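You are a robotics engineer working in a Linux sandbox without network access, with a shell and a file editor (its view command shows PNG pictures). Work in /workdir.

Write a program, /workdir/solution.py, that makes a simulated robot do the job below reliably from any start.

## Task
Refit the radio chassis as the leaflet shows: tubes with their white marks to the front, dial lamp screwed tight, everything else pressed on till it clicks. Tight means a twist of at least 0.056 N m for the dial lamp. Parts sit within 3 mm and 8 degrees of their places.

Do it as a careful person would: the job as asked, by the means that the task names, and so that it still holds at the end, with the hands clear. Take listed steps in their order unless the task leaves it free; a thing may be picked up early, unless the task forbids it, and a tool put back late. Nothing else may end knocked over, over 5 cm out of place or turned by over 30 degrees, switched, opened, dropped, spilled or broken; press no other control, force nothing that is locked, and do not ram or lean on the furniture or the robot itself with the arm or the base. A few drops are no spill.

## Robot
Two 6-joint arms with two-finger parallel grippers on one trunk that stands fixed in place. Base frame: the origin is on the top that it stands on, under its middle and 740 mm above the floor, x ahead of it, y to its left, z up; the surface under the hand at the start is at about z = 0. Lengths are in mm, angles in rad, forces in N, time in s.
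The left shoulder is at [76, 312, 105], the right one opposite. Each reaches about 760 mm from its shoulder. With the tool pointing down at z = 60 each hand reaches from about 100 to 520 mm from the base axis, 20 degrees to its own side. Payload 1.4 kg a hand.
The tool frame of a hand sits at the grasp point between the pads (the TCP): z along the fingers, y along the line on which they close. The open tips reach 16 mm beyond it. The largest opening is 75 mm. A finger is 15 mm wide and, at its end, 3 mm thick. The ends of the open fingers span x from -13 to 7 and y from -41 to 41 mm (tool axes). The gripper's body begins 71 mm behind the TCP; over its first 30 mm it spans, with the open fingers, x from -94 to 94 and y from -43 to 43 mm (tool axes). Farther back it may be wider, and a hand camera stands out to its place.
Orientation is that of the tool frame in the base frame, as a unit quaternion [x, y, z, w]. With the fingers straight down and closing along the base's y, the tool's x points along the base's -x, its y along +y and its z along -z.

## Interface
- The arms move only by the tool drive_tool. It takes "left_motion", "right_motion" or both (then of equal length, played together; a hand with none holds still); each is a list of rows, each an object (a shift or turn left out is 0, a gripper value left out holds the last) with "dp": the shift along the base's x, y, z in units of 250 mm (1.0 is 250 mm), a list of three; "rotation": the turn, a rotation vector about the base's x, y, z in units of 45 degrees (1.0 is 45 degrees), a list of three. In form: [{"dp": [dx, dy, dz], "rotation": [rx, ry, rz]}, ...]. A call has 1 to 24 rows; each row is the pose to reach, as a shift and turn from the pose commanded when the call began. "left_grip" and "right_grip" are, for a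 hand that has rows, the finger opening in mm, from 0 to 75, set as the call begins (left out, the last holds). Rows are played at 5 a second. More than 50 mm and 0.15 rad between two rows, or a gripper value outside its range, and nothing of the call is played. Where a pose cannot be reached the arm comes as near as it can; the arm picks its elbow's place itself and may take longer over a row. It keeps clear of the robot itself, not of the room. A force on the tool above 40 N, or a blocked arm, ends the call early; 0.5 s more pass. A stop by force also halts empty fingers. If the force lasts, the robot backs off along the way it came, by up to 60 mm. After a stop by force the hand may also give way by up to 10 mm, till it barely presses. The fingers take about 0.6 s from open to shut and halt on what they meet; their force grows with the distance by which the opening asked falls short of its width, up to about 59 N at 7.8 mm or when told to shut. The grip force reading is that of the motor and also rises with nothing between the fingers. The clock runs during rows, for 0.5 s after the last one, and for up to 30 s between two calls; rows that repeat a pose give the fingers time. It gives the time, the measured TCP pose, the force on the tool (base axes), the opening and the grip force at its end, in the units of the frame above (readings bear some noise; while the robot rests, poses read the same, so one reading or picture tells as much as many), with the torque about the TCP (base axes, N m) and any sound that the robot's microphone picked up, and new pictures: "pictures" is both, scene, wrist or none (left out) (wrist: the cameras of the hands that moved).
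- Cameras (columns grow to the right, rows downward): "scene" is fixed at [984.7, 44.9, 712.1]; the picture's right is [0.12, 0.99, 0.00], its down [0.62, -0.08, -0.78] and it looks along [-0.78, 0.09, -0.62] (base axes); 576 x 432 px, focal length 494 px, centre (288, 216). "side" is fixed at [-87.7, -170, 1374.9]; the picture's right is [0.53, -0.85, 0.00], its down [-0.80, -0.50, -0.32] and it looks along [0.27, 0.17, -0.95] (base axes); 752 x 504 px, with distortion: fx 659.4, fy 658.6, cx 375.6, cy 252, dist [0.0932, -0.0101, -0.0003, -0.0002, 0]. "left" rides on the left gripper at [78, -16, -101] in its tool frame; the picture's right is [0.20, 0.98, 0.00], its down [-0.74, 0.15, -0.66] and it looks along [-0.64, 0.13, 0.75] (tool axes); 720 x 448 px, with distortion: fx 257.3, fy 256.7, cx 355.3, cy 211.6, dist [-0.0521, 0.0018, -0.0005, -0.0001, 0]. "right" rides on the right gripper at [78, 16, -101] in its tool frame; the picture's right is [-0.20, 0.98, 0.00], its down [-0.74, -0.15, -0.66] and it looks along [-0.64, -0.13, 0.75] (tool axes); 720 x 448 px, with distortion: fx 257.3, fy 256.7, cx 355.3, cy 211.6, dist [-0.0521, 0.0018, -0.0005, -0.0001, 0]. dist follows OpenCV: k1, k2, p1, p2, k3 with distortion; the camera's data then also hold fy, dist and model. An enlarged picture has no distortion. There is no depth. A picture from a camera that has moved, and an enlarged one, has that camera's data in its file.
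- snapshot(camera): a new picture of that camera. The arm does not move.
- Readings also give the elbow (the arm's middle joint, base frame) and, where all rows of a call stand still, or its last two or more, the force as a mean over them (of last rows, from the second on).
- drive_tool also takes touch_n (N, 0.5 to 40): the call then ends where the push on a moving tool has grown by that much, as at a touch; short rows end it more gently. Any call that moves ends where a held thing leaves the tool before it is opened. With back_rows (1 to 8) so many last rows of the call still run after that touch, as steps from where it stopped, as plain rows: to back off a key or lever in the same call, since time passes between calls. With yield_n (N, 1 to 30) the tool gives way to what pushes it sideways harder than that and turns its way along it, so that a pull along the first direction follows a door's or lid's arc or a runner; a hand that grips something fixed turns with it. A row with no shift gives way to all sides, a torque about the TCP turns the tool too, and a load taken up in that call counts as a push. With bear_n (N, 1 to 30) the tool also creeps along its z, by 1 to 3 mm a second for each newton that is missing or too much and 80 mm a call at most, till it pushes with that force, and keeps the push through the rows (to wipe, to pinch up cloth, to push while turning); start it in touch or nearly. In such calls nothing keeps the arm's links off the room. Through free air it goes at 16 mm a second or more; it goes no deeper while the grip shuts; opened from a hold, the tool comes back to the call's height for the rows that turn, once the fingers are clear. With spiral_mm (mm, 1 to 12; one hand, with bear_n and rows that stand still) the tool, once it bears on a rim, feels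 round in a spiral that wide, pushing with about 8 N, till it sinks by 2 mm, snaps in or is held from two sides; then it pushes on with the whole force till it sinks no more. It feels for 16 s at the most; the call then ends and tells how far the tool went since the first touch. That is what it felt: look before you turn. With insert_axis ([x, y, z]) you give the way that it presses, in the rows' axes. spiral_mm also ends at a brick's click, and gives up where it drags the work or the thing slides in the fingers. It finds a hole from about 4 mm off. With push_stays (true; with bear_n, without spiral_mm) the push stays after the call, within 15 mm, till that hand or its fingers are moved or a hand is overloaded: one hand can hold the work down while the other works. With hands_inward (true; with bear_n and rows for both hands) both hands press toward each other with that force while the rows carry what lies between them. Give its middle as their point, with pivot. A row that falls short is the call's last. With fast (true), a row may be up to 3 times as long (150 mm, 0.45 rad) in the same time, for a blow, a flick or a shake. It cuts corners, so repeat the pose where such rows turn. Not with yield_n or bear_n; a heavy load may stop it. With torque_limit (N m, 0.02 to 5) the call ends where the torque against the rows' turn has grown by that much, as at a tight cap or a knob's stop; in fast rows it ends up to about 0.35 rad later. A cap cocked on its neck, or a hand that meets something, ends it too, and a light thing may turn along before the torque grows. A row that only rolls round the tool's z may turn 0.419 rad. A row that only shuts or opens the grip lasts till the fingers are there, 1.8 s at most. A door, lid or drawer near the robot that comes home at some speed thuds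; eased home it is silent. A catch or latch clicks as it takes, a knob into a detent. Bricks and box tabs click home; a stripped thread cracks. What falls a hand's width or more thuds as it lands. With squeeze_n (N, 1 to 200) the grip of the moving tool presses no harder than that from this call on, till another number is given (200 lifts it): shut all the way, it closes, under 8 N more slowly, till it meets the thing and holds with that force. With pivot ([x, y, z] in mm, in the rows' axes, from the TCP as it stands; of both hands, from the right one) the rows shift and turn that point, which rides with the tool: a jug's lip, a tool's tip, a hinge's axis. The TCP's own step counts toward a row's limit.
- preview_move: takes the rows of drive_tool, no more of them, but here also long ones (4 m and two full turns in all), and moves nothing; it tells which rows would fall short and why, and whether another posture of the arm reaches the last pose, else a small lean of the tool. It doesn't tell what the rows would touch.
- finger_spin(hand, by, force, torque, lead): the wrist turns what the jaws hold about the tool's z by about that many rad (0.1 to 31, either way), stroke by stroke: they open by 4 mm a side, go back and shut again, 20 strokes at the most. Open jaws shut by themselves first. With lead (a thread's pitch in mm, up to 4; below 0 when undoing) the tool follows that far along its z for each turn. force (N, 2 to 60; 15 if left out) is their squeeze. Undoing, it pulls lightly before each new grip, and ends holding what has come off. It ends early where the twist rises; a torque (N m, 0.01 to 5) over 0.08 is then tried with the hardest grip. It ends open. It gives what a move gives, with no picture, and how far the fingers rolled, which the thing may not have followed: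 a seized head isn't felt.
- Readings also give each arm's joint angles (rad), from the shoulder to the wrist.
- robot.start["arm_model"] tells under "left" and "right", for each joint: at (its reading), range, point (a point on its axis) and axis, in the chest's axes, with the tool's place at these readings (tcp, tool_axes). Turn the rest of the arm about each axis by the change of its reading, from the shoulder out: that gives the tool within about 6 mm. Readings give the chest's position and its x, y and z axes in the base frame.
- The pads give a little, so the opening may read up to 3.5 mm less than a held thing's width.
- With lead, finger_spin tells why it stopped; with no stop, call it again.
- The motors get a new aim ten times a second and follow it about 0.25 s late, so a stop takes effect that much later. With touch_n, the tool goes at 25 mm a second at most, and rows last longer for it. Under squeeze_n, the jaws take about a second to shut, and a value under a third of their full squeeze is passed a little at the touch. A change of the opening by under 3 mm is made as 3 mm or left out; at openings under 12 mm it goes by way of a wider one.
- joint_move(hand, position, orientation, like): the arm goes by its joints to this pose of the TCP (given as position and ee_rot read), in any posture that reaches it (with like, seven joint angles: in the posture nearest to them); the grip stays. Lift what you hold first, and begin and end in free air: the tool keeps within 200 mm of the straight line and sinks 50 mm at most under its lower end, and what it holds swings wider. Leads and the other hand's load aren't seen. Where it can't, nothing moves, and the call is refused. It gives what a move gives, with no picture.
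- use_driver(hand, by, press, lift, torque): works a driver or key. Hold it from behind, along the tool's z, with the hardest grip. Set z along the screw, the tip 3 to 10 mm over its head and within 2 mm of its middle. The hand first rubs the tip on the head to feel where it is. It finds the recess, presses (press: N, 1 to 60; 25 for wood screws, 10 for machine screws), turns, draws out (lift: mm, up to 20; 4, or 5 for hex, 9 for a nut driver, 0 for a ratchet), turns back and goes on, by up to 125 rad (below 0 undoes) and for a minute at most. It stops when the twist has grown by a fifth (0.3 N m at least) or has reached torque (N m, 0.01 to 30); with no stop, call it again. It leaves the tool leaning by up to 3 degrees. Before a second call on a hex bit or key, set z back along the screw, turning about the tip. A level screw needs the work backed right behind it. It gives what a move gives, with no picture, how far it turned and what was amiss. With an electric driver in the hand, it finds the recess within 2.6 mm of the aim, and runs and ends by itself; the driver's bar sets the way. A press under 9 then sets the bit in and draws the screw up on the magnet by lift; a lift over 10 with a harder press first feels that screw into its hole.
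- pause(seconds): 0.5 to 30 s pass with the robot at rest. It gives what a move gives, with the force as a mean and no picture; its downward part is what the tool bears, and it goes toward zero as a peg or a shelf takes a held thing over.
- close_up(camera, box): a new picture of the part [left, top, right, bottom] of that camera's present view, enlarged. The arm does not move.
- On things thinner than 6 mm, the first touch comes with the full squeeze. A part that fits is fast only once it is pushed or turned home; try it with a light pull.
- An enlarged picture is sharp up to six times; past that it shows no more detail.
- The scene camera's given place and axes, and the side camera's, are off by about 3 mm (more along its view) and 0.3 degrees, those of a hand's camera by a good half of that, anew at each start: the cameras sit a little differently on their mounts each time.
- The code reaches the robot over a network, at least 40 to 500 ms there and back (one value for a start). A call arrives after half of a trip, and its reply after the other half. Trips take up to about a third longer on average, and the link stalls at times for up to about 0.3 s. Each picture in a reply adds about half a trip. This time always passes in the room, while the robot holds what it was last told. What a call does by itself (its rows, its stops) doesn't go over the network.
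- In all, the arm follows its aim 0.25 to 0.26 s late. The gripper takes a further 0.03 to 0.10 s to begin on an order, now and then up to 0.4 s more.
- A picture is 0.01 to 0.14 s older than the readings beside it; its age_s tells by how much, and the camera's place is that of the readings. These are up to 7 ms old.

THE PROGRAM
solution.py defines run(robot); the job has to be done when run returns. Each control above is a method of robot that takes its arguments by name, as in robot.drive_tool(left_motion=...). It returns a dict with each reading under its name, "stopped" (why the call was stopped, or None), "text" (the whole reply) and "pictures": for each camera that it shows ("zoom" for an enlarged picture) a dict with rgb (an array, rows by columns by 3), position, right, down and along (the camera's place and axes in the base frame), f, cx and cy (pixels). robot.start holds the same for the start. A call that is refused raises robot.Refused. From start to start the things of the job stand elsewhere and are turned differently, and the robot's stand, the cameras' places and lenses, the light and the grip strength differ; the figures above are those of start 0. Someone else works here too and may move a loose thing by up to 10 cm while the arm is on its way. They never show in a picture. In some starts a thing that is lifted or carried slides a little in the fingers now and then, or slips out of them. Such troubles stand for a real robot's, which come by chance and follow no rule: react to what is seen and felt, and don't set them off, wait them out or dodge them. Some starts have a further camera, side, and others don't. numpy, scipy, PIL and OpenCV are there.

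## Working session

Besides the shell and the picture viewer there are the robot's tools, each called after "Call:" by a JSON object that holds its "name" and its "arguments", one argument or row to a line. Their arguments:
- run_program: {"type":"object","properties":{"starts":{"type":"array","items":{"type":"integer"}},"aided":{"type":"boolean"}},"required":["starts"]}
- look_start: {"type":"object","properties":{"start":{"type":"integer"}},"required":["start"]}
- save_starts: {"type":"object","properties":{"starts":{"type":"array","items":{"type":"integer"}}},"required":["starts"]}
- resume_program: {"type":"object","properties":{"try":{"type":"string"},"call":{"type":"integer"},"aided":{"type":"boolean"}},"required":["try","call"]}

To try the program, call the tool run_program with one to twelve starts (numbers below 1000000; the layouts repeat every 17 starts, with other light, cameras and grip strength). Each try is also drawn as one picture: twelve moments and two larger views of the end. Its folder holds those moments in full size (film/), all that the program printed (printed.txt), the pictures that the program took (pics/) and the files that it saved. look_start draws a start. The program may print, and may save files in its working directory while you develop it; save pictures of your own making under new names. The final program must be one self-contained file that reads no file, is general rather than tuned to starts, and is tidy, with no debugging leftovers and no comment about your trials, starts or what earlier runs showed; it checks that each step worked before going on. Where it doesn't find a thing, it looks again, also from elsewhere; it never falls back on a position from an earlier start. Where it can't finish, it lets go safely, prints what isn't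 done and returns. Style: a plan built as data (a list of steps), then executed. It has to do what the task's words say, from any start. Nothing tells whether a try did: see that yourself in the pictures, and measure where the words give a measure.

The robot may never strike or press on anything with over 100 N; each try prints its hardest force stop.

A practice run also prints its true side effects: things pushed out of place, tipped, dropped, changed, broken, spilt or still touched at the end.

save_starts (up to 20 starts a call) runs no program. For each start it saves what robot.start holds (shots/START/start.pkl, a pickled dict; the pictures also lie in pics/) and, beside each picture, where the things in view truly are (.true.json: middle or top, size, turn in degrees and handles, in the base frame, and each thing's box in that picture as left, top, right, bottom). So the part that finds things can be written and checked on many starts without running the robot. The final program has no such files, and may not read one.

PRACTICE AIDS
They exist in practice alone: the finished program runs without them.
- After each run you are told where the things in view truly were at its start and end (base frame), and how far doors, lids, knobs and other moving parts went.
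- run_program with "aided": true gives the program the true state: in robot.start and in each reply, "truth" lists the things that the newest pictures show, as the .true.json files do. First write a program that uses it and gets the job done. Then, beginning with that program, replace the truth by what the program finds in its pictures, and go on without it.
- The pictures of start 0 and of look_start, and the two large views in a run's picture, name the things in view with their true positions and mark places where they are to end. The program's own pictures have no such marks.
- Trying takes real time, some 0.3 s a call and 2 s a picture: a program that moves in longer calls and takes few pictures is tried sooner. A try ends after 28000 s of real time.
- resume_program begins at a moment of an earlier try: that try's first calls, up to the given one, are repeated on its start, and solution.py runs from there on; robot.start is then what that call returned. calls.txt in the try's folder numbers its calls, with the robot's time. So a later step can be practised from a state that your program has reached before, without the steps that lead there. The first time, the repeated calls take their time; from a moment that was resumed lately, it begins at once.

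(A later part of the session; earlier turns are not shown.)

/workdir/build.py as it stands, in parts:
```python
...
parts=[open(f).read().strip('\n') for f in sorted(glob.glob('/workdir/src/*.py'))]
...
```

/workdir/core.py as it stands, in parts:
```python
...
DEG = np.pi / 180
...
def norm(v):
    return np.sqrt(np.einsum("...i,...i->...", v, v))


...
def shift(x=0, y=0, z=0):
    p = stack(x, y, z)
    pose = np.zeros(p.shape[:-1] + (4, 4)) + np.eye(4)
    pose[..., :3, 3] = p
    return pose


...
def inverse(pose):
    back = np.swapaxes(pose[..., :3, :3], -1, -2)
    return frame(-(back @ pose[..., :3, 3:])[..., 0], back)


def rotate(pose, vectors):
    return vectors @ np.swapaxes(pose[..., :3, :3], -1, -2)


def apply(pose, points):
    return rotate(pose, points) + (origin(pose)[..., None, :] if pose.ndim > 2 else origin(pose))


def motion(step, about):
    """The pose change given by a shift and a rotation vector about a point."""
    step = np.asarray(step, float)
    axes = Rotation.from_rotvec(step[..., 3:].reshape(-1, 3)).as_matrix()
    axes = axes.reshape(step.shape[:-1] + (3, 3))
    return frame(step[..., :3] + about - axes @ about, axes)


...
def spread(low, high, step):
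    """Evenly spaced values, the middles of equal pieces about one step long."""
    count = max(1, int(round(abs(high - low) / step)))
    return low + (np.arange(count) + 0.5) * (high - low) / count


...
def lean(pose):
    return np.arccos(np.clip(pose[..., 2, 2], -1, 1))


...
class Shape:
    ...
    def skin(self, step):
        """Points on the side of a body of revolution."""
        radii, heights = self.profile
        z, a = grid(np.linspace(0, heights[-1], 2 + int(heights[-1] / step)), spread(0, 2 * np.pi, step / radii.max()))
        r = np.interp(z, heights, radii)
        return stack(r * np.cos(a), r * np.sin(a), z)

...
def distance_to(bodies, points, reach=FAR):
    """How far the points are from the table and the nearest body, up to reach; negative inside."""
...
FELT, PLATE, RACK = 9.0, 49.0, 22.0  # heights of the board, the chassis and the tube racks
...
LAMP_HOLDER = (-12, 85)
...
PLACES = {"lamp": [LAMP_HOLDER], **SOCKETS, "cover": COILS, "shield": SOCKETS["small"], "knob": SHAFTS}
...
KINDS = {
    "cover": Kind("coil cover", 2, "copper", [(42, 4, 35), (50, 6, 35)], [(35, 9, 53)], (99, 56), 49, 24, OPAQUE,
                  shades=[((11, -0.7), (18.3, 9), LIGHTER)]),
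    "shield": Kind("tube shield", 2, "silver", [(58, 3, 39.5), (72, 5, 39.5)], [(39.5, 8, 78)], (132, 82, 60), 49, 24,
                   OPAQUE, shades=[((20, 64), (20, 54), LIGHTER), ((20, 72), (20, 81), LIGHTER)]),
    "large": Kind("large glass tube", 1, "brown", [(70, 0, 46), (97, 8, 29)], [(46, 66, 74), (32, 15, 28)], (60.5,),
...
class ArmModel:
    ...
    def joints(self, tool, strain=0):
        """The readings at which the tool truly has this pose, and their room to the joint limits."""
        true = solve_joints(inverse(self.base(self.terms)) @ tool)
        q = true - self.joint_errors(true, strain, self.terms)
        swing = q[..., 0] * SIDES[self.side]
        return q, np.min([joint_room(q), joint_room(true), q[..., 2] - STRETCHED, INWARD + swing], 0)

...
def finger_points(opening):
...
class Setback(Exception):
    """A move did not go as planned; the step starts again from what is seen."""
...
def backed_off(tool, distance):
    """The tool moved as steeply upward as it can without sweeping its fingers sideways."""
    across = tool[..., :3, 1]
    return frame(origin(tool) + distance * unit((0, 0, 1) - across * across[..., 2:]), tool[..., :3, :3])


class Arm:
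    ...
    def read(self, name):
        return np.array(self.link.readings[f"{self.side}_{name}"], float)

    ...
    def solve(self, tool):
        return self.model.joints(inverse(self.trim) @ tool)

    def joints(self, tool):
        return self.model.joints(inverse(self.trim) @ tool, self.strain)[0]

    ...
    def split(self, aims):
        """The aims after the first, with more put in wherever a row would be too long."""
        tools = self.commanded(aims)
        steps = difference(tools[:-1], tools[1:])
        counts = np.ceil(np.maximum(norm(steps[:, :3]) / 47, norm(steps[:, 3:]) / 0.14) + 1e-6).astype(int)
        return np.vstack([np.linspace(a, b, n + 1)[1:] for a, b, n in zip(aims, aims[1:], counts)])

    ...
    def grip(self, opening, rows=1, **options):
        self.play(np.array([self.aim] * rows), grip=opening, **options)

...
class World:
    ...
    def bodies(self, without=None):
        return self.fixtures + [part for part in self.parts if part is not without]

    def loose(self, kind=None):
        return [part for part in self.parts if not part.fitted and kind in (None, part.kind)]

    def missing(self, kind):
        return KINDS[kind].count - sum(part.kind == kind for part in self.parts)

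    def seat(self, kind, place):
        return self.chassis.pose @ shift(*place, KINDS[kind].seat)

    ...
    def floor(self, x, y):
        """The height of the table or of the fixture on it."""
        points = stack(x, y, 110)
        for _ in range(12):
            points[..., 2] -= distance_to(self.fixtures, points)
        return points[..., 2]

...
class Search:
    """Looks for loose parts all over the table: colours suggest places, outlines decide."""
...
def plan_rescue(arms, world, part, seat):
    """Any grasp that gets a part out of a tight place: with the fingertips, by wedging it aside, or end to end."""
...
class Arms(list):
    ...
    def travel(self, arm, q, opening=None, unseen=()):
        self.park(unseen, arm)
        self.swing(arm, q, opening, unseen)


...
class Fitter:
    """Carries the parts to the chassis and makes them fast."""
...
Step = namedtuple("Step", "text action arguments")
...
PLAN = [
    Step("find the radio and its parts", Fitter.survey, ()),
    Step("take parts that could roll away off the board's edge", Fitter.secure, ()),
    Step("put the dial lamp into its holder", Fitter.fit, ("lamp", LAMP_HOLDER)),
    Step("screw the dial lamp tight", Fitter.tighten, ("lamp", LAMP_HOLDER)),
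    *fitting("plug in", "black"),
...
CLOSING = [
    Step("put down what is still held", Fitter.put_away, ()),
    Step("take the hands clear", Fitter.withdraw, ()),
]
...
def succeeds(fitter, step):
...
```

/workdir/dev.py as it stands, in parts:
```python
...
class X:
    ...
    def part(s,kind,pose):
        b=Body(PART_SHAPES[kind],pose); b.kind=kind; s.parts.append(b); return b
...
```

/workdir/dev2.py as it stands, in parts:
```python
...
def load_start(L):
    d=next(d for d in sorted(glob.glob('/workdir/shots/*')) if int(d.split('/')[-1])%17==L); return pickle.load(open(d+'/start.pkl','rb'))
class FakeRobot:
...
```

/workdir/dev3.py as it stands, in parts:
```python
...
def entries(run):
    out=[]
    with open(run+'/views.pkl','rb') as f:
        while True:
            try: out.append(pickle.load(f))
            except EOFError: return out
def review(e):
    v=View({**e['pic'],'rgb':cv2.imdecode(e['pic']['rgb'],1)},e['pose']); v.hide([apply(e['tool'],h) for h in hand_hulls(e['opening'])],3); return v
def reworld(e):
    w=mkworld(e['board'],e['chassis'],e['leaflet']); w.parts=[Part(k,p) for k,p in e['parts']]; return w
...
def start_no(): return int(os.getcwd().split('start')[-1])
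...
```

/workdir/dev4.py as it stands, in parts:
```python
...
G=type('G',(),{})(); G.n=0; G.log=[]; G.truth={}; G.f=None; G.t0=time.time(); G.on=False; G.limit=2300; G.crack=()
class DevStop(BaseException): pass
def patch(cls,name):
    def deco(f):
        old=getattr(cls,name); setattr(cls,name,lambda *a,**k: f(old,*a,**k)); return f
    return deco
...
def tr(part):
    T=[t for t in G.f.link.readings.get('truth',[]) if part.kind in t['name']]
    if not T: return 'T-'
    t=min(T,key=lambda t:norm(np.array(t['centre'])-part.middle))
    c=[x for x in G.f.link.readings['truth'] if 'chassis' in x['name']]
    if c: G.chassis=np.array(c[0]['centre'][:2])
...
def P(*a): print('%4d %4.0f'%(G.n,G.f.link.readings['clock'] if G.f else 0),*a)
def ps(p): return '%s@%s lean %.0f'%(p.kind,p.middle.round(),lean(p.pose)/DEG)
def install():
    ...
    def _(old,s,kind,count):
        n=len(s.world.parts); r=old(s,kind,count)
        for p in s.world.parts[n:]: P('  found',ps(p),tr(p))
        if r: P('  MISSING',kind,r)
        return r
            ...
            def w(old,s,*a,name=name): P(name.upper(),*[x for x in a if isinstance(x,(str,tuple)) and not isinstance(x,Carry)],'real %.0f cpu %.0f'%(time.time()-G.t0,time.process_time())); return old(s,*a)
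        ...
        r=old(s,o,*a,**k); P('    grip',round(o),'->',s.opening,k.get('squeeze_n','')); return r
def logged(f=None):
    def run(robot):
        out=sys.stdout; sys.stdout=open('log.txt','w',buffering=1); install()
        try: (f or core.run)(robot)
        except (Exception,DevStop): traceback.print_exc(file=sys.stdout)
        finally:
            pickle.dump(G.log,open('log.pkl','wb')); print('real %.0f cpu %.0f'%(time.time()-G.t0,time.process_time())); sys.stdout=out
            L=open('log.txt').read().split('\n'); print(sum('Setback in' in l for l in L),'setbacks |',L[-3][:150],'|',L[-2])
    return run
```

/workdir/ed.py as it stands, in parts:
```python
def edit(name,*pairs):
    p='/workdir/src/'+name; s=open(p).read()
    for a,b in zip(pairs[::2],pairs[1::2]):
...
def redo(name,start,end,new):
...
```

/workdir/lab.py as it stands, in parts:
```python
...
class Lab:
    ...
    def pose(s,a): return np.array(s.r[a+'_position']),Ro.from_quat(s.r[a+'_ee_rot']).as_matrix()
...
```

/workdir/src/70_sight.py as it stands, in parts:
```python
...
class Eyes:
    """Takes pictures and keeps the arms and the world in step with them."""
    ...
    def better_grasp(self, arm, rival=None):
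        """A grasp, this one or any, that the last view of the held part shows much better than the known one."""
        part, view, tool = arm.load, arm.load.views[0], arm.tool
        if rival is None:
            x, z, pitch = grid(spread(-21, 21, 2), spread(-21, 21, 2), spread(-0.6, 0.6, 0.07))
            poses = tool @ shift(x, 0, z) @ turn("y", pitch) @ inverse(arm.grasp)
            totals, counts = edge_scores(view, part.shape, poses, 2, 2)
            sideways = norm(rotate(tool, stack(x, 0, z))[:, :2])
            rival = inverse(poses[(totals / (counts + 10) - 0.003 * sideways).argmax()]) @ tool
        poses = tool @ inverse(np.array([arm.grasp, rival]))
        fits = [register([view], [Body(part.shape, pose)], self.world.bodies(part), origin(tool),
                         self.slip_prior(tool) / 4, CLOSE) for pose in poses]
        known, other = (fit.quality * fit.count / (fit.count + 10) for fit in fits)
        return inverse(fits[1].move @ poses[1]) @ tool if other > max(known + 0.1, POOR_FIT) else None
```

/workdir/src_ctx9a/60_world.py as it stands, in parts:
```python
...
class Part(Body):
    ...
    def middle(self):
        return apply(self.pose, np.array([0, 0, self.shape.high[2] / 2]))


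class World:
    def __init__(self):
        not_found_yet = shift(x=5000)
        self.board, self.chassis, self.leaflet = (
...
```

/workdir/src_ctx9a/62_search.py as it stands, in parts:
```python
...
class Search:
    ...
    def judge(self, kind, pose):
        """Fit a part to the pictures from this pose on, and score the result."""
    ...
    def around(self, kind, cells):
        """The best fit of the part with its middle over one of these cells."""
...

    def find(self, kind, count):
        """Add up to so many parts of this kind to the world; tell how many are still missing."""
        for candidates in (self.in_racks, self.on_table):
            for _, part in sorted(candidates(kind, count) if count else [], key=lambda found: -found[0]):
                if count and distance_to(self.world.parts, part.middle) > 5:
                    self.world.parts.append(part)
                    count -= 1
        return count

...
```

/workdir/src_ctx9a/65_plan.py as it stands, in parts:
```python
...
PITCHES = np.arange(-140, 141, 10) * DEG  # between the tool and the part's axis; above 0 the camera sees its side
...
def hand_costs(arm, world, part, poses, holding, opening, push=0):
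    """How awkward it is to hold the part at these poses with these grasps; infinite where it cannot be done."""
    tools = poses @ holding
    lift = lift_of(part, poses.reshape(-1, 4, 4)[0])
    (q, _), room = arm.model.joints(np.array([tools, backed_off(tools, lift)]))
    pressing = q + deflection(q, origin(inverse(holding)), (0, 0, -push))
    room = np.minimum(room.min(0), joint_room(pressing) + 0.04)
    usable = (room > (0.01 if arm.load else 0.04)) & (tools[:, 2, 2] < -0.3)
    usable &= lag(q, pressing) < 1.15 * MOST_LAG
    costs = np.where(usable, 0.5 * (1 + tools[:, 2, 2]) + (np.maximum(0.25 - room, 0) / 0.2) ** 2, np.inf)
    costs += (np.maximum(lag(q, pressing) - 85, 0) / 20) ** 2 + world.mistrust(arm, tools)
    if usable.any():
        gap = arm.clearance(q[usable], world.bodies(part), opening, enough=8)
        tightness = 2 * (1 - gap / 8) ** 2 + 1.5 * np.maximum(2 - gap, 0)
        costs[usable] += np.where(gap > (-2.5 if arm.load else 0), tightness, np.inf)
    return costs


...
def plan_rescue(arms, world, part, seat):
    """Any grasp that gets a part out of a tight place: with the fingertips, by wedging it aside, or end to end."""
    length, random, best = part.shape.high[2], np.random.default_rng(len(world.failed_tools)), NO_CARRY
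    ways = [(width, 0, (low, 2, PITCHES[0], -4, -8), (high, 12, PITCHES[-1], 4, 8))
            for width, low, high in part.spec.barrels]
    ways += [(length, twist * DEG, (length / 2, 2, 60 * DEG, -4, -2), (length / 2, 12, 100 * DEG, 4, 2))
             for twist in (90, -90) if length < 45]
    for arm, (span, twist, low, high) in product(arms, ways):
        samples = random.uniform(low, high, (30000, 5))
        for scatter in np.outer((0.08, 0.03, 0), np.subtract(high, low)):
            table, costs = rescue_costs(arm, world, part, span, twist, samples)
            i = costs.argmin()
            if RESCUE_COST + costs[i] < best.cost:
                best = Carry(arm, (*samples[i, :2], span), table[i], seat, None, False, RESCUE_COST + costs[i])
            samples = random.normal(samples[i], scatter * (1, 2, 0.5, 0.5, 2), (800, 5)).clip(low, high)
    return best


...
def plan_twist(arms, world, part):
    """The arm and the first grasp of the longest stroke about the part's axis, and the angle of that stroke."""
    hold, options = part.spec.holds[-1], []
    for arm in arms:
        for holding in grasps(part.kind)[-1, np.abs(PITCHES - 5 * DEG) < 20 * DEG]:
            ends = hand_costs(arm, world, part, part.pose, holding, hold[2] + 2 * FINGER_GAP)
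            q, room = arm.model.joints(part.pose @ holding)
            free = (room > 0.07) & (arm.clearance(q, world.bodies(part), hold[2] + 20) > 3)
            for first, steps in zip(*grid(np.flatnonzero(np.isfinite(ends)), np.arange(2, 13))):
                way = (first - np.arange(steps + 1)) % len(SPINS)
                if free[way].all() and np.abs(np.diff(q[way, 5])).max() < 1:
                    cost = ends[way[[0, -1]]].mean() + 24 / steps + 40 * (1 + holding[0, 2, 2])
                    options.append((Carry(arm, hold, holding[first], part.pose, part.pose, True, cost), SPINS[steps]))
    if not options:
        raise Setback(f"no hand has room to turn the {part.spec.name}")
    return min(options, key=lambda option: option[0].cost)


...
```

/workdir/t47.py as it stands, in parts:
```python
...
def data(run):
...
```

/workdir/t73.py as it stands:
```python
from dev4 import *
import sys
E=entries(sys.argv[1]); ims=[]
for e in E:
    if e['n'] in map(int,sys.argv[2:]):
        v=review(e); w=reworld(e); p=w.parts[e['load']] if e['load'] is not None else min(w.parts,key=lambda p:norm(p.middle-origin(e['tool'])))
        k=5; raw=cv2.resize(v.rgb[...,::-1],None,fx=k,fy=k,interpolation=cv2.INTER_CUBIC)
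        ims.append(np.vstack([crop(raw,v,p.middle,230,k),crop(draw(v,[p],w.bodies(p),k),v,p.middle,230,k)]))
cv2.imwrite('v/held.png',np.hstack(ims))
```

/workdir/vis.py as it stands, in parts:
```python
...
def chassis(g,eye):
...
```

```bash
cd /workdir; cat > t86.py <<'E'
from dev4 import *
run,n=sys.argv[1],int(sys.argv[2])
E=entries('runs/'+run); e=next(e for e in E if e['n']>=n); f=Fitter(FakeRobot(load_start(int(run.split('start')[1])%17))); w=f.world=reworld(e); arms=f.arms
p=w.loose('lamp')[0]; p0=p.pose; rg=np.random.default_rng(0)
print('in board',apply(inverse(w.board.pose),p.middle),rotate(inverse(w.board.pose),p.pose[:3,2][None])[0].round(2),'gap',distance_to([w.board],apply(p.pose,p.shape.skin(2))+(0,0,4)).min())
for seed in range(8):
    w.failed_tools=[(None,None)]*seed
    if seed>3: p.pose=motion(rg.normal(0,1,6)*(.8,.8,.3,0,0,.02),p.middle)@p0
    c=plan_rescue(arms,w,p,w.seat('lamp',LAMP_HOLDER))
    if c.arm is None: print('none'); continue
    T=p.pose@c.grasp; op=c.hold[2]+10
    print(c.arm.side,np.round(c.hold,1),'cost %.1f'%c.cost,'z',T[:3,2].round(2),'aside %.1f'%apply(inverse(c.grasp),np.array([0,0,c.hold[0]]))[1],'gap %.1f'%distance_to(w.bodies(p),apply(T,finger_points(op))).min())
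E
python3 t86.py 022_start79 91; python3 t86.py 022_start61 87; python3 t73.py runs/022_start79 87 98 100 102
```

```text
in board [-44.4 260.1  16.6] [-0.3  0.9  0.1] gap 0.06986015260685008
left [ 5.4 12.   9.5] cost 15.8 z [ 0.  0. -1.] aside 1.2 gap 1.9
left [ 3.9 12.   9.5] cost 16.1 z [-0.  0. -1.] aside 1.3 gap 1.8
left [ 3.  12.   9.5] cost 16.2 z [-0. -0. -1.] aside 0.8 gap 1.7
left [ 3.5 11.9  9.5] cost 16.3 z [ 0. -0. -1.] aside -1.1 gap 1.7
left [ 5.5 12.   9.5] cost 15.5 z [ 0. -0. -1.] aside 0.2 gap 2.1
left [ 3.7 12.   9.5] cost 16.5 z [-0. -0. -1.] aside 0.6 gap 1.6
left [ 4.9 12.   9.5] cost 16.6 z [-0.  0. -1.] aside -1.0 gap 1.5
left [ 4.5 12.   9.5] cost 16.2 z [ 0.  0. -1.] aside 1.4 gap 1.7
in board [-44.1 287.6  16.3] [-0.   1.   0.1] gap 2.3139711990980345
left [20.5 12.  41. ] cost 15.5 z [-0. -0. -1.] aside -1.6 gap 2.0
left [20.5 12.  41. ] cost 16.2 z [ 0.2  0.  -1. ] aside 0.6 gap 1.6
left [20.5 12.  41. ] cost 15.5 z [ 0.1 -0.  -1. ] aside -1.7 gap 2.0
left [20.5 11.8 41. ] cost 15.5 z [-0. -0. -1.] aside -2.0 gap 2.0
left [20.5 11.2 41. ] cost 15.2 z [-0. -0. -1.] aside -2.0 gap 1.9
left [20.5 11.7 41. ] cost 15.3 z [-0. -0. -1.] aside -1.6 gap 2.0
left [20.5 12.  41. ] cost 15.7 z [ 0.1 -0.  -1. ] aside -2.0 gap 1.9
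left [20.5 11.  41. ] cost 14.9 z [ 0. -0. -1.] aside -2.0 gap 2.0
```

View /workdir/v/held.png

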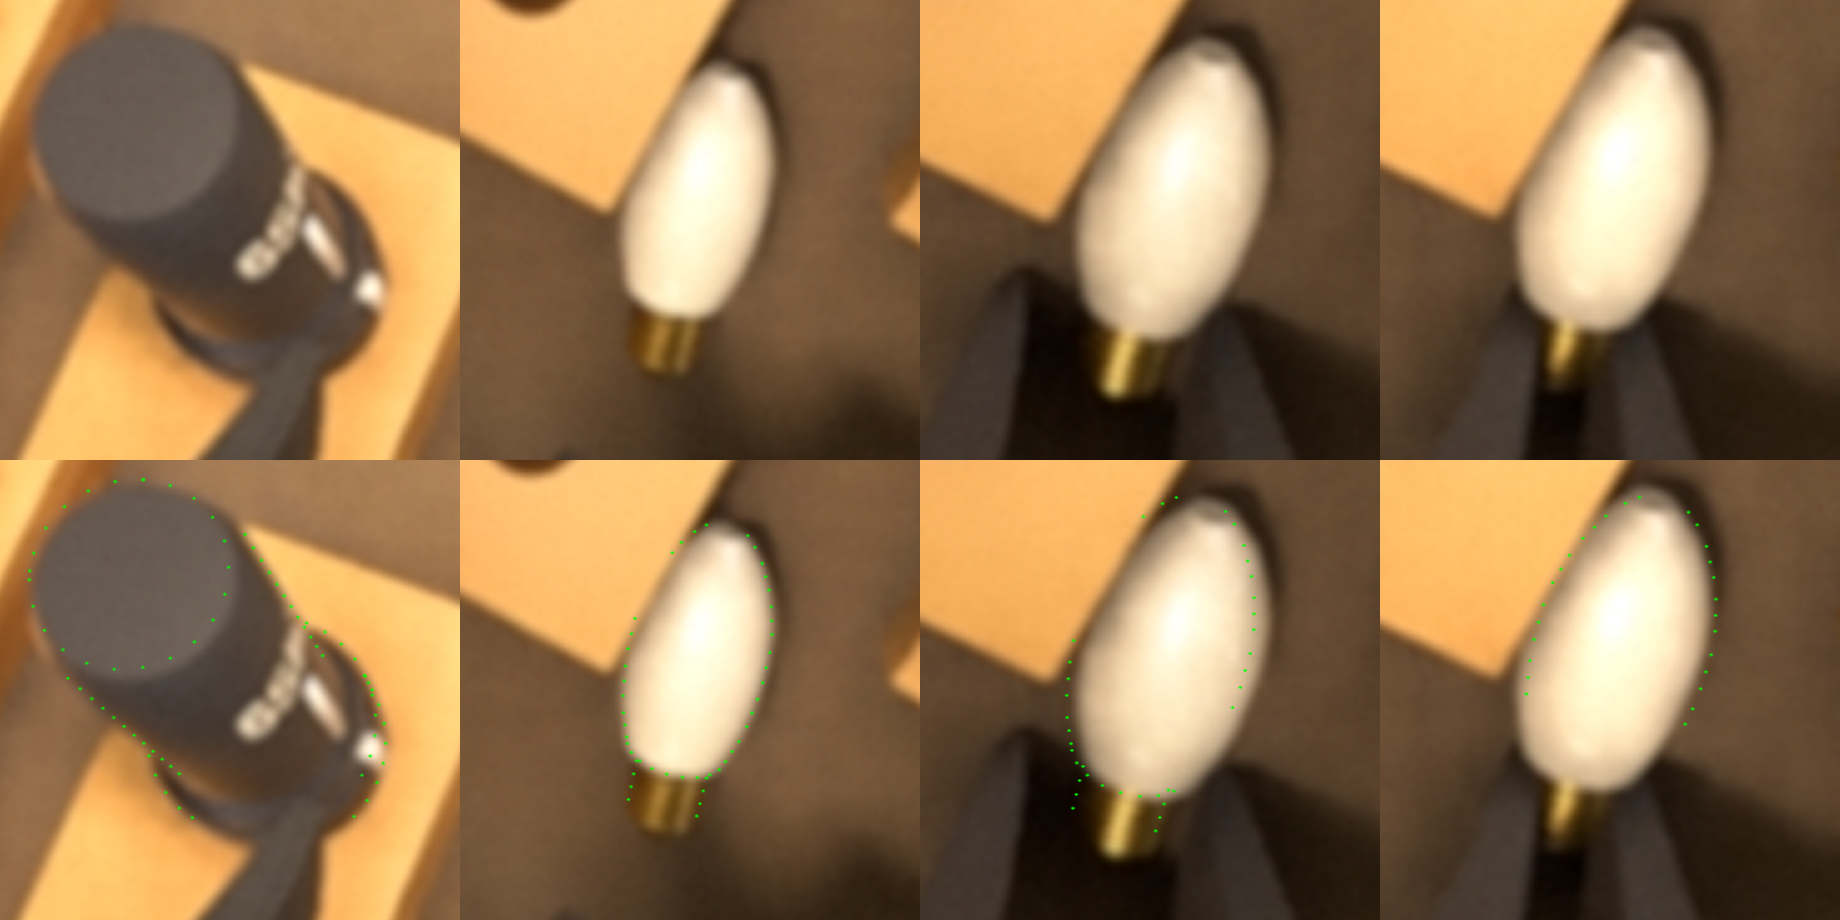

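```bash
cd /workdir; python3 - <<'E'
from ed import *
edit('65_plan.py','(q, _), room = arm.model.joints(np.array([tools, backed_off(tools, lift)]))','(q, _), room = arm.solve(np.array([tools, backed_off(tools, lift)]))',
 'q, room = arm.model.joints(part.pose @ holding)','q, room = arm.solve(part.pose @ holding)',
 '(high, 12, PITCHES[-1], 4, 8)','(high, 14, PITCHES[-1], 4, 8)','(length / 2, 12, 100 * DEG, 4, 2)','(length / 2, 13, 100 * DEG, 4, 2)')
edit('70_sight.py','spread(-0.6, 0.6, 0.07))','spread(-1.6, 1.6, 0.07))','(totals / (counts + 10) - 0.003 * sideways)','(totals / (counts + 10) - 0.003 * sideways - 0.03 * np.abs(pitch))')
E
python3 build.py; cat > t87.py <<'E'
"better_grasp on recorded held views"
from dev4 import *
import glob
def test(run,e,show):
    w=reworld(e); p=w.parts[e['load']]; v=review(e); p.views=[v]
    arm=type('A',(),{})(); arm.load=p; arm.tool=e['tool']; arm.grasp=inverse(p.pose)@e['tool']
    g=Eyes(None,w).better_grasp(arm)
    if g is not None or show:
        T=[t for t in e['truth'] if p.kind in t['name']]; t=min(T,key=lambda t:norm(np.array(t['centre'])-p.middle))
        m=p.middle
        if g is not None: p.pose=e['tool']@inverse(g)
        print(run[5:],e['n'],p.kind,'found' if g is not None else 'none','before',(t['centre']-m).round(),'after',(t['centre']-p.middle).round(),'lean %.0f'%(lean(p.pose)/DEG),t['tilt'])
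if len(sys.argv)>2:
    for e in entries('runs/'+sys.argv[1]):
        if str(e['n']) in sys.argv[2:]: test('runs/'+sys.argv[1],e,True)
else:
    n=0; t=time.time()
    for run in sorted(glob.glob('runs/022_*')):
        for e in [e for e in entries(run) if e['load'] is not None][::3][:25]: test(run,e,False); n+=1
    print(n,time.time()-t)
E
python3 t87.py 022_start63 540 543 633 635; python3 t87.py
```

```text
022_start63 540 shield found before [ 39. -11.  13.] after [ 3. -2. -1.] lean 62 62
022_start63 543 shield found before [ 39. -10.  13.] after [ 3. -2. -2.] lean 63 63
022_start63 633 shield found before [ -0.  -2. -12.] after [-0. -2. -1.] lean 78 78
022_start63 635 shield found before [  0.  -1. -12.] after [ 0. -1. -1.] lean 78 78
022_start54 228 black found before [ 3.  1. -8.] after [2. 1. 2.] lean 1 1
022_start63 543 shield found before [ 39. -10.  13.] after [ 3. -2. -2.] lean 63 63
236 151.17014122009277
```

```bash
cd /workdir; python3 - <<'E'
from ed import *
edit('62_search.py','''    def find(self, kind, count):
        """Add up to so many parts of this kind to the world; tell how many are still missing."""
        for candidates in (self.in_racks, self.on_table):
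            for _, part in sorted(candidates(kind, count) if count else [], key=lambda found: -found[0]):
                if count and distance_to(self.world.parts, part.middle) > 5:
''','''    def on_chassis(self, kind, count):
        """A part that has slipped out of the fingers may stand loosely on a place, or lie between the places."""
        spec, level = KINDS[kind], np.abs(self.floor[:, 2] - PLATE - 5) < 8
        found = [self.judge(kind, shift(z=height) @ self.world.seat(kind, place))
                 for place in PLACES[kind] for height in np.linspace(2, spec.gates[-1] - spec.seat, 3)]
        cells = np.flatnonzero(level & (distance_to(self.world.parts, self.cells, 11) > 10))
        found += [self.around(kind, strip) for strip in np.array_split(cells[self.cells[cells, 1].argsort()], 8)]
        return [(score, part) for score, part in found if score > spec.showing[1]]

    def find(self, kind, count):
        """Add up to so many parts of this kind to the world; tell how many are still missing."""
        for candidates in (self.in_racks, self.on_table, self.on_chassis):
            for _, part in sorted(candidates(kind, count) if count else [], key=lambda found: -found[0]):
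                if count and np.mean(distance_to(self.world.parts, apply(part.pose, part.shape.skin(6))) < 0.5) < 0.25:
''')
s=open('dev4.py').read()
s=s.replace("def logged(f=None):",'''def dropping(robot):
    "dev scenario: a few fits, each with one drop"
    rg=np.random.default_rng(start_no()); f=Fitter(robot); todo=G.drops[start_no()]; G.pending=None
    @patch(Fitter,'has_slid')
    def _(old,s,arm):
        if G.pending and s.carry.final:
            mode,G.pending=G.pending,None
            if mode:
                a=rg.uniform(0,6.28); T=shift(mode*np.cos(a),mode*np.sin(a),15 if mode>1 else 0)@arm.tool
                try: s.arms.travel(arm,arm.solve(T)[0])
                except Setback: pass
            P('DROP',mode,ps(arm.load)); arm.grip(arm.opening+8,rows=5); arm.grip(0,rows=3)
            if arm.empty: raise Setback('dropped')
        return old(s,arm)
    core.succeeds(f,PLAN[0]); core.ATTEMPTS=4; res=[]
    for kind,i,mode in todo:
        G.pending=mode; ok=core.succeeds(f,Step('%s %s'%(kind,mode),Fitter.fit,(kind,PLACES[kind][i]))); res.append('%s/%s:%s'%(kind,mode,ok)); P('RESULT',res[-1])
        if not ok: core.succeeds(f,CLOSING[0])
    print(*res)
def logged(f=None):''')
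s=s.replace("for p in s.world.parts[n:]: P('  found',ps(p),tr(p))","for p in s.world.parts[n:]: P('  found',ps(p),tr(p),'%.0fs'%(time.process_time()-t))").replace("n=len(s.world.parts); r=old(s,kind,count)","n=len(s.world.parts); t=time.process_time(); r=old(s,kind,count)").replace("if r: P('  MISSING',kind,r)","if r: P('  MISSING',kind,r,'%.0fs'%(time.process_time()-t))")
open('dev4.py','w').write(s)
E
python3 build.py; cat t47.py; grep -n "^def edge_scores" -A22 src/30_vision.py
```

```text
"scores of all candidates, true or false"
from dev4 import *
from dev3 import survey_world
import sys
def data(run):
    if run.startswith('012'): V,w=survey_world(int(run.split('start')[1]))
    else:
        E=entries('runs/'+run); n=next(i for i,e in enumerate(E) if e['parts']); w=reworld(E[n]); w.parts=[]; V=[review(e) for e in E[:n]]
    return V,w
if __name__=='__main__':
  for run in sys.argv[1:]:
    V,w=data(run); T=layout_truth(int(run.split('start')[1])%17); ch=next(t for t in T if 'chassis' in t['name'])
    off=np.r_[np.array(ch['centre'][:2])-origin(w.chassis.pose)[:2],0]; s=Search(w,V); out=[]
    old=Search.around
    def around(self,kind,cells):
        sc,p=old(self,kind,cells); rec(sc,p,'t'); return sc,p
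    def rec(sc,p,tag):
        if not sc: return
        t=min((t for t in T if p.kind in t['name']),key=lambda t:norm(np.array(t['centre'])-off-p.middle)); d=norm(np.array(t['centre'])-off-p.middle)
        l=lean(p.pose)/DEG; bad=d>7 or min(abs(l-t['tilt']),abs(180-l-t['tilt']) if t['tilt']>45 else 999)>20
        out.append('%s%s %.2f%s'%(p.kind[:3],'R'*(tag=='r'),sc,'!(d%.0f l%.0f/%d)'%(d,l,t['tilt']) if bad else ''))
    Search.around=around; oldr=Search.in_racks
    def racks(self,k,c):
        r=oldr(self,k,c); [rec(*x,'r') for x in r]; return r
    Search.in_racks=racks
    miss={k:s.find(k,KINDS[k].count) for k in KINDS}
    Search.around=old; Search.in_racks=oldr
    print(run[-7:],' '.join(out),'MISS',{k:v for k,v in miss.items() if v},flush=True)
113:def edge_scores(view, shape, poses, blur=1.2, thin=1):
114-    """For each pose, the sum of the edge evidence on the shape's outline and the number of points shown."""
115-    maps, totals, counts = view.edge_maps(blur), [], []
116-    size = np.array(view.blind.shape[::-1])
117-    for batch in np.array_split(poses, 1 + len(poses) * (len(shape.creases) + len(shape.walls)) // (thin * 100000)):
118-        points, tangents, facing = shape.edges(origin(inverse(batch) @ view.pose), thin)
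119-        points = apply(batch, points)
120-        uv, normal = view.normals(points, rotate(batch, tangents))
121-        shown = facing & view.shows(points, uv)
122-        i = np.rint(uv).astype(int).clip(0, size - 1)
123-        way = np.rint(np.arctan2(normal[..., 1], normal[..., 0]) * 8 / np.pi).astype(int) % 8
124-        totals.append((maps[way, i[..., 1], i[..., 0]] * shown).sum(-1, dtype=float))
125-        counts.append(shown.sum(-1))
126-    return np.concatenate(totals), np.concatenate(counts)
127-
128-
129-def register(views, bodies, others, about, prior, widths=(4, 2.5, 1.5, 1, 0.8)):
130-    """The small joint motion of the bodies that lays their edges on those of the views.
131-
132-    The prior is the information matrix of that motion about the given point.
133-    """
134-    def edges(view, move):
135-        found = []
```

```bash
cd /workdir; cat > t88.py <<'E'
from t47 import *
for run in sys.argv[1:]:
    V,w=data(run); s=Search(w,V); out=[]
    for k in KINDS:
        t=time.time(); KINDS[k]=(old:=KINDS[k])._replace(showing=(0,0)); r=sorted(s.on_chassis(k,1),key=lambda x:-x[0])[:2]; KINDS[k]=old
        out.append('%s %s (%.0fs)'%(k,' '.join('%.2f@%s/%.0f'%(a,apply(inverse(w.chassis.pose),p.middle).round().astype(int).tolist(),lean(p.pose)/DEG) for a,p in r[:1]),time.time()-t))
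    print(run[-2:],' | '.join(out),flush=True)
E
(python3 t88.py 022_start51 022_start54 022_start55 > a.txt &  python3 t88.py 022_start58 022_start62 022_start63 > b.txt; wait); cat a.txt b.txt
```

```text
51 cover 0.61@[47, -160, 89]/24 (13s) | shield 0.80@[206, -151, 72]/107 (15s) | large 0.47@[205, -146, 75]/77 (15s) | small 0.60@[47, -108, 80]/31 (11s) | black 0.45@[47, -108, 77]/33 (9s) | knob 0.58@[-21, -38, 64]/101 (6s) | lamp 0.66@[197, -226, 71]/32 (6s)
54 cover 0.62@[202, 143, 67]/84 (13s) | shield 0.45@[211, 83, 75]/83 (15s) | large 0.51@[56, -114, 97]/20 (15s) | small 0.70@[48, -166, 91]/26 (11s) | black 0.61@[206, -16, 78]/34 (9s) | knob 0.40@[-9, -127, 69]/10 (6s) | lamp 0.44@[-82, -3, 55]/89 (5s)
55 cover 0.59@[206, -132, 77]/86 (14s) | shield 0.64@[54, -138, 71]/89 (15s) | large  (16s) | small 0.58@[57, -59, 84]/26 (13s) | black 0.52@[204, -6, 82]/28 (11s) | knob 0.61@[-84, -5, 64]/92 (6s) | lamp 0.60@[205, 141, 67]/6 (5s)
58 cover 0.50@[189, -184, 70]/92 (15s) | shield 0.64@[191, -235, 98]/8 (16s) | large 0.41@[-41, -22, 103]/8 (16s) | small 0.53@[200, -177, 68]/89 (12s) | black 0.54@[193, 70, 63]/90 (10s) | knob 0.67@[-20, -28, 63]/99 (7s) | lamp 0.50@[-75, -73, 54]/105 (6s)
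62 cover 0.40@[187, -88, 63]/89 (14s) | shield 0.65@[185, -140, 98]/28 (15s) | large 0.52@[49, -56, 99]/19 (15s) | small 0.59@[46, -108, 80]/36 (11s) | black 0.56@[187, -11, 84]/34 (10s) | knob 0.61@[-19, -37, 64]/94 (7s) | lamp 0.61@[192, -159, 82]/26 (6s)
63 cover 0.51@[219, 34, 65]/67 (12s) | shield 0.50@[54, -137, 74]/96 (14s) | large 0.47@[50, -6, 96]/32 (15s) | small 0.61@[47, -103, 81]/26 (12s) | black 0.56@[205, 31, 63]/75 (10s) | knob 0.57@[208, 42, 62]/73 (7s) | lamp 0.46@[209, -128, 65]/11 (5s)
```

```bash
cd /workdir; python3 - <<'E'
from ed import *
redo('62_search.py','    def on_chassis(','    def find(','''    def on_chassis(self, kind, count):
        """A part that has slipped out of the fingers may stand loosely on a place, or lie between the places."""
        world, spec = self.world, KINDS[kind]
        cells = np.flatnonzero((distance_to([world.chassis], self.floor, 2) < 1) & (np.abs(self.floor[:, 2] - 54) < 8))
        found = [self.around(kind, strip) for strip in np.array_split(cells[self.cells[cells, 1].argsort()], 6)]
        found = [(score, part) for score, part in found if part.share_within(world.bodies(), -1.5) < 0.03]
        found += [self.judge(kind, shift(z=height) @ world.seat(kind, place))
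                  for place in PLACES[kind] for height in np.linspace(2, spec.gates[-1] - spec.seat, 3)]
        return [(score, part) for score, part in found if score > np.mean(spec.showing)]

''')
edit('62_search.py','np.mean(distance_to(self.world.parts, apply(part.pose, part.shape.skin(6))) < 0.5) < 0.25','part.share_within(self.world.parts, 0.5) < 0.25')
edit('60_world.py','''        return apply(self.pose, np.array([0, 0, self.shape.high[2] / 2]))
''','''        return apply(self.pose, np.array([0, 0, self.shape.high[2] / 2]))

    def share_within(self, bodies, distance):
        """How much of its side lies within this distance of the bodies."""
        return np.mean(distance_to(bodies, apply(self.pose, self.shape.skin(6)), 2) < distance)
''')
E
python3 build.py; sed -i 's/KINDS\[k\]=(old:=KINDS\[k\])._replace(showing=(0,0))/KINDS[k]=(old:=KINDS[k])._replace(showing=(0.01,0.01))/' t88.py; (python3 t88.py 022_start51 022_start54 022_start55 > a.txt &  python3 t88.py 022_start58 022_start62 022_start63 > b.txt; wait); cat a.txt b.txt
```

```text
51 cover 0.61@[47, -160, 89]/24 (12s) | shield  (14s) | large  (15s) | small  (10s) | black  (8s) | knob 0.46@[89, 182, 65]/97 (5s) | lamp 0.37@[36, -153, 68]/31 (4s)
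54 cover  (10s) | shield  (12s) | large  (13s) | small  (10s) | black  (9s) | knob 0.40@[-9, -127, 69]/10 (6s) | lamp 0.29@[-23, 141, 68]/86 (5s)
55 cover  (11s) | shield  (13s) | large 0.32@[-43, 3, 102]/174 (14s) | small  (10s) | black  (9s) | knob  (6s) | lamp 0.57@[61, -172, 69]/4 (4s)
58 cover  (12s) | shield  (14s) | large 0.41@[-41, -22, 103]/8 (15s) | small 0.41@[-40, -27, 87]/32 (10s) | black  (8s) | knob 0.46@[56, 7, 69]/18 (5s) | lamp 0.25@[-21, 144, 68]/96 (4s)
62 cover  (10s) | shield  (11s) | large  (13s) | small  (10s) | black 0.41@[58, -98, 83]/0 (8s) | knob 0.46@[-8, -127, 71]/8 (5s) | lamp 0.36@[-6, -130, 81]/33 (4s)
63 cover 0.41@[57, 9, 90]/5 (11s) | shield  (12s) | large  (14s) | small  (10s) | black  (8s) | knob 0.43@[54, 9, 69]/17 (6s) | lamp 0.40@[55, -59, 75]/20 (5s)
```

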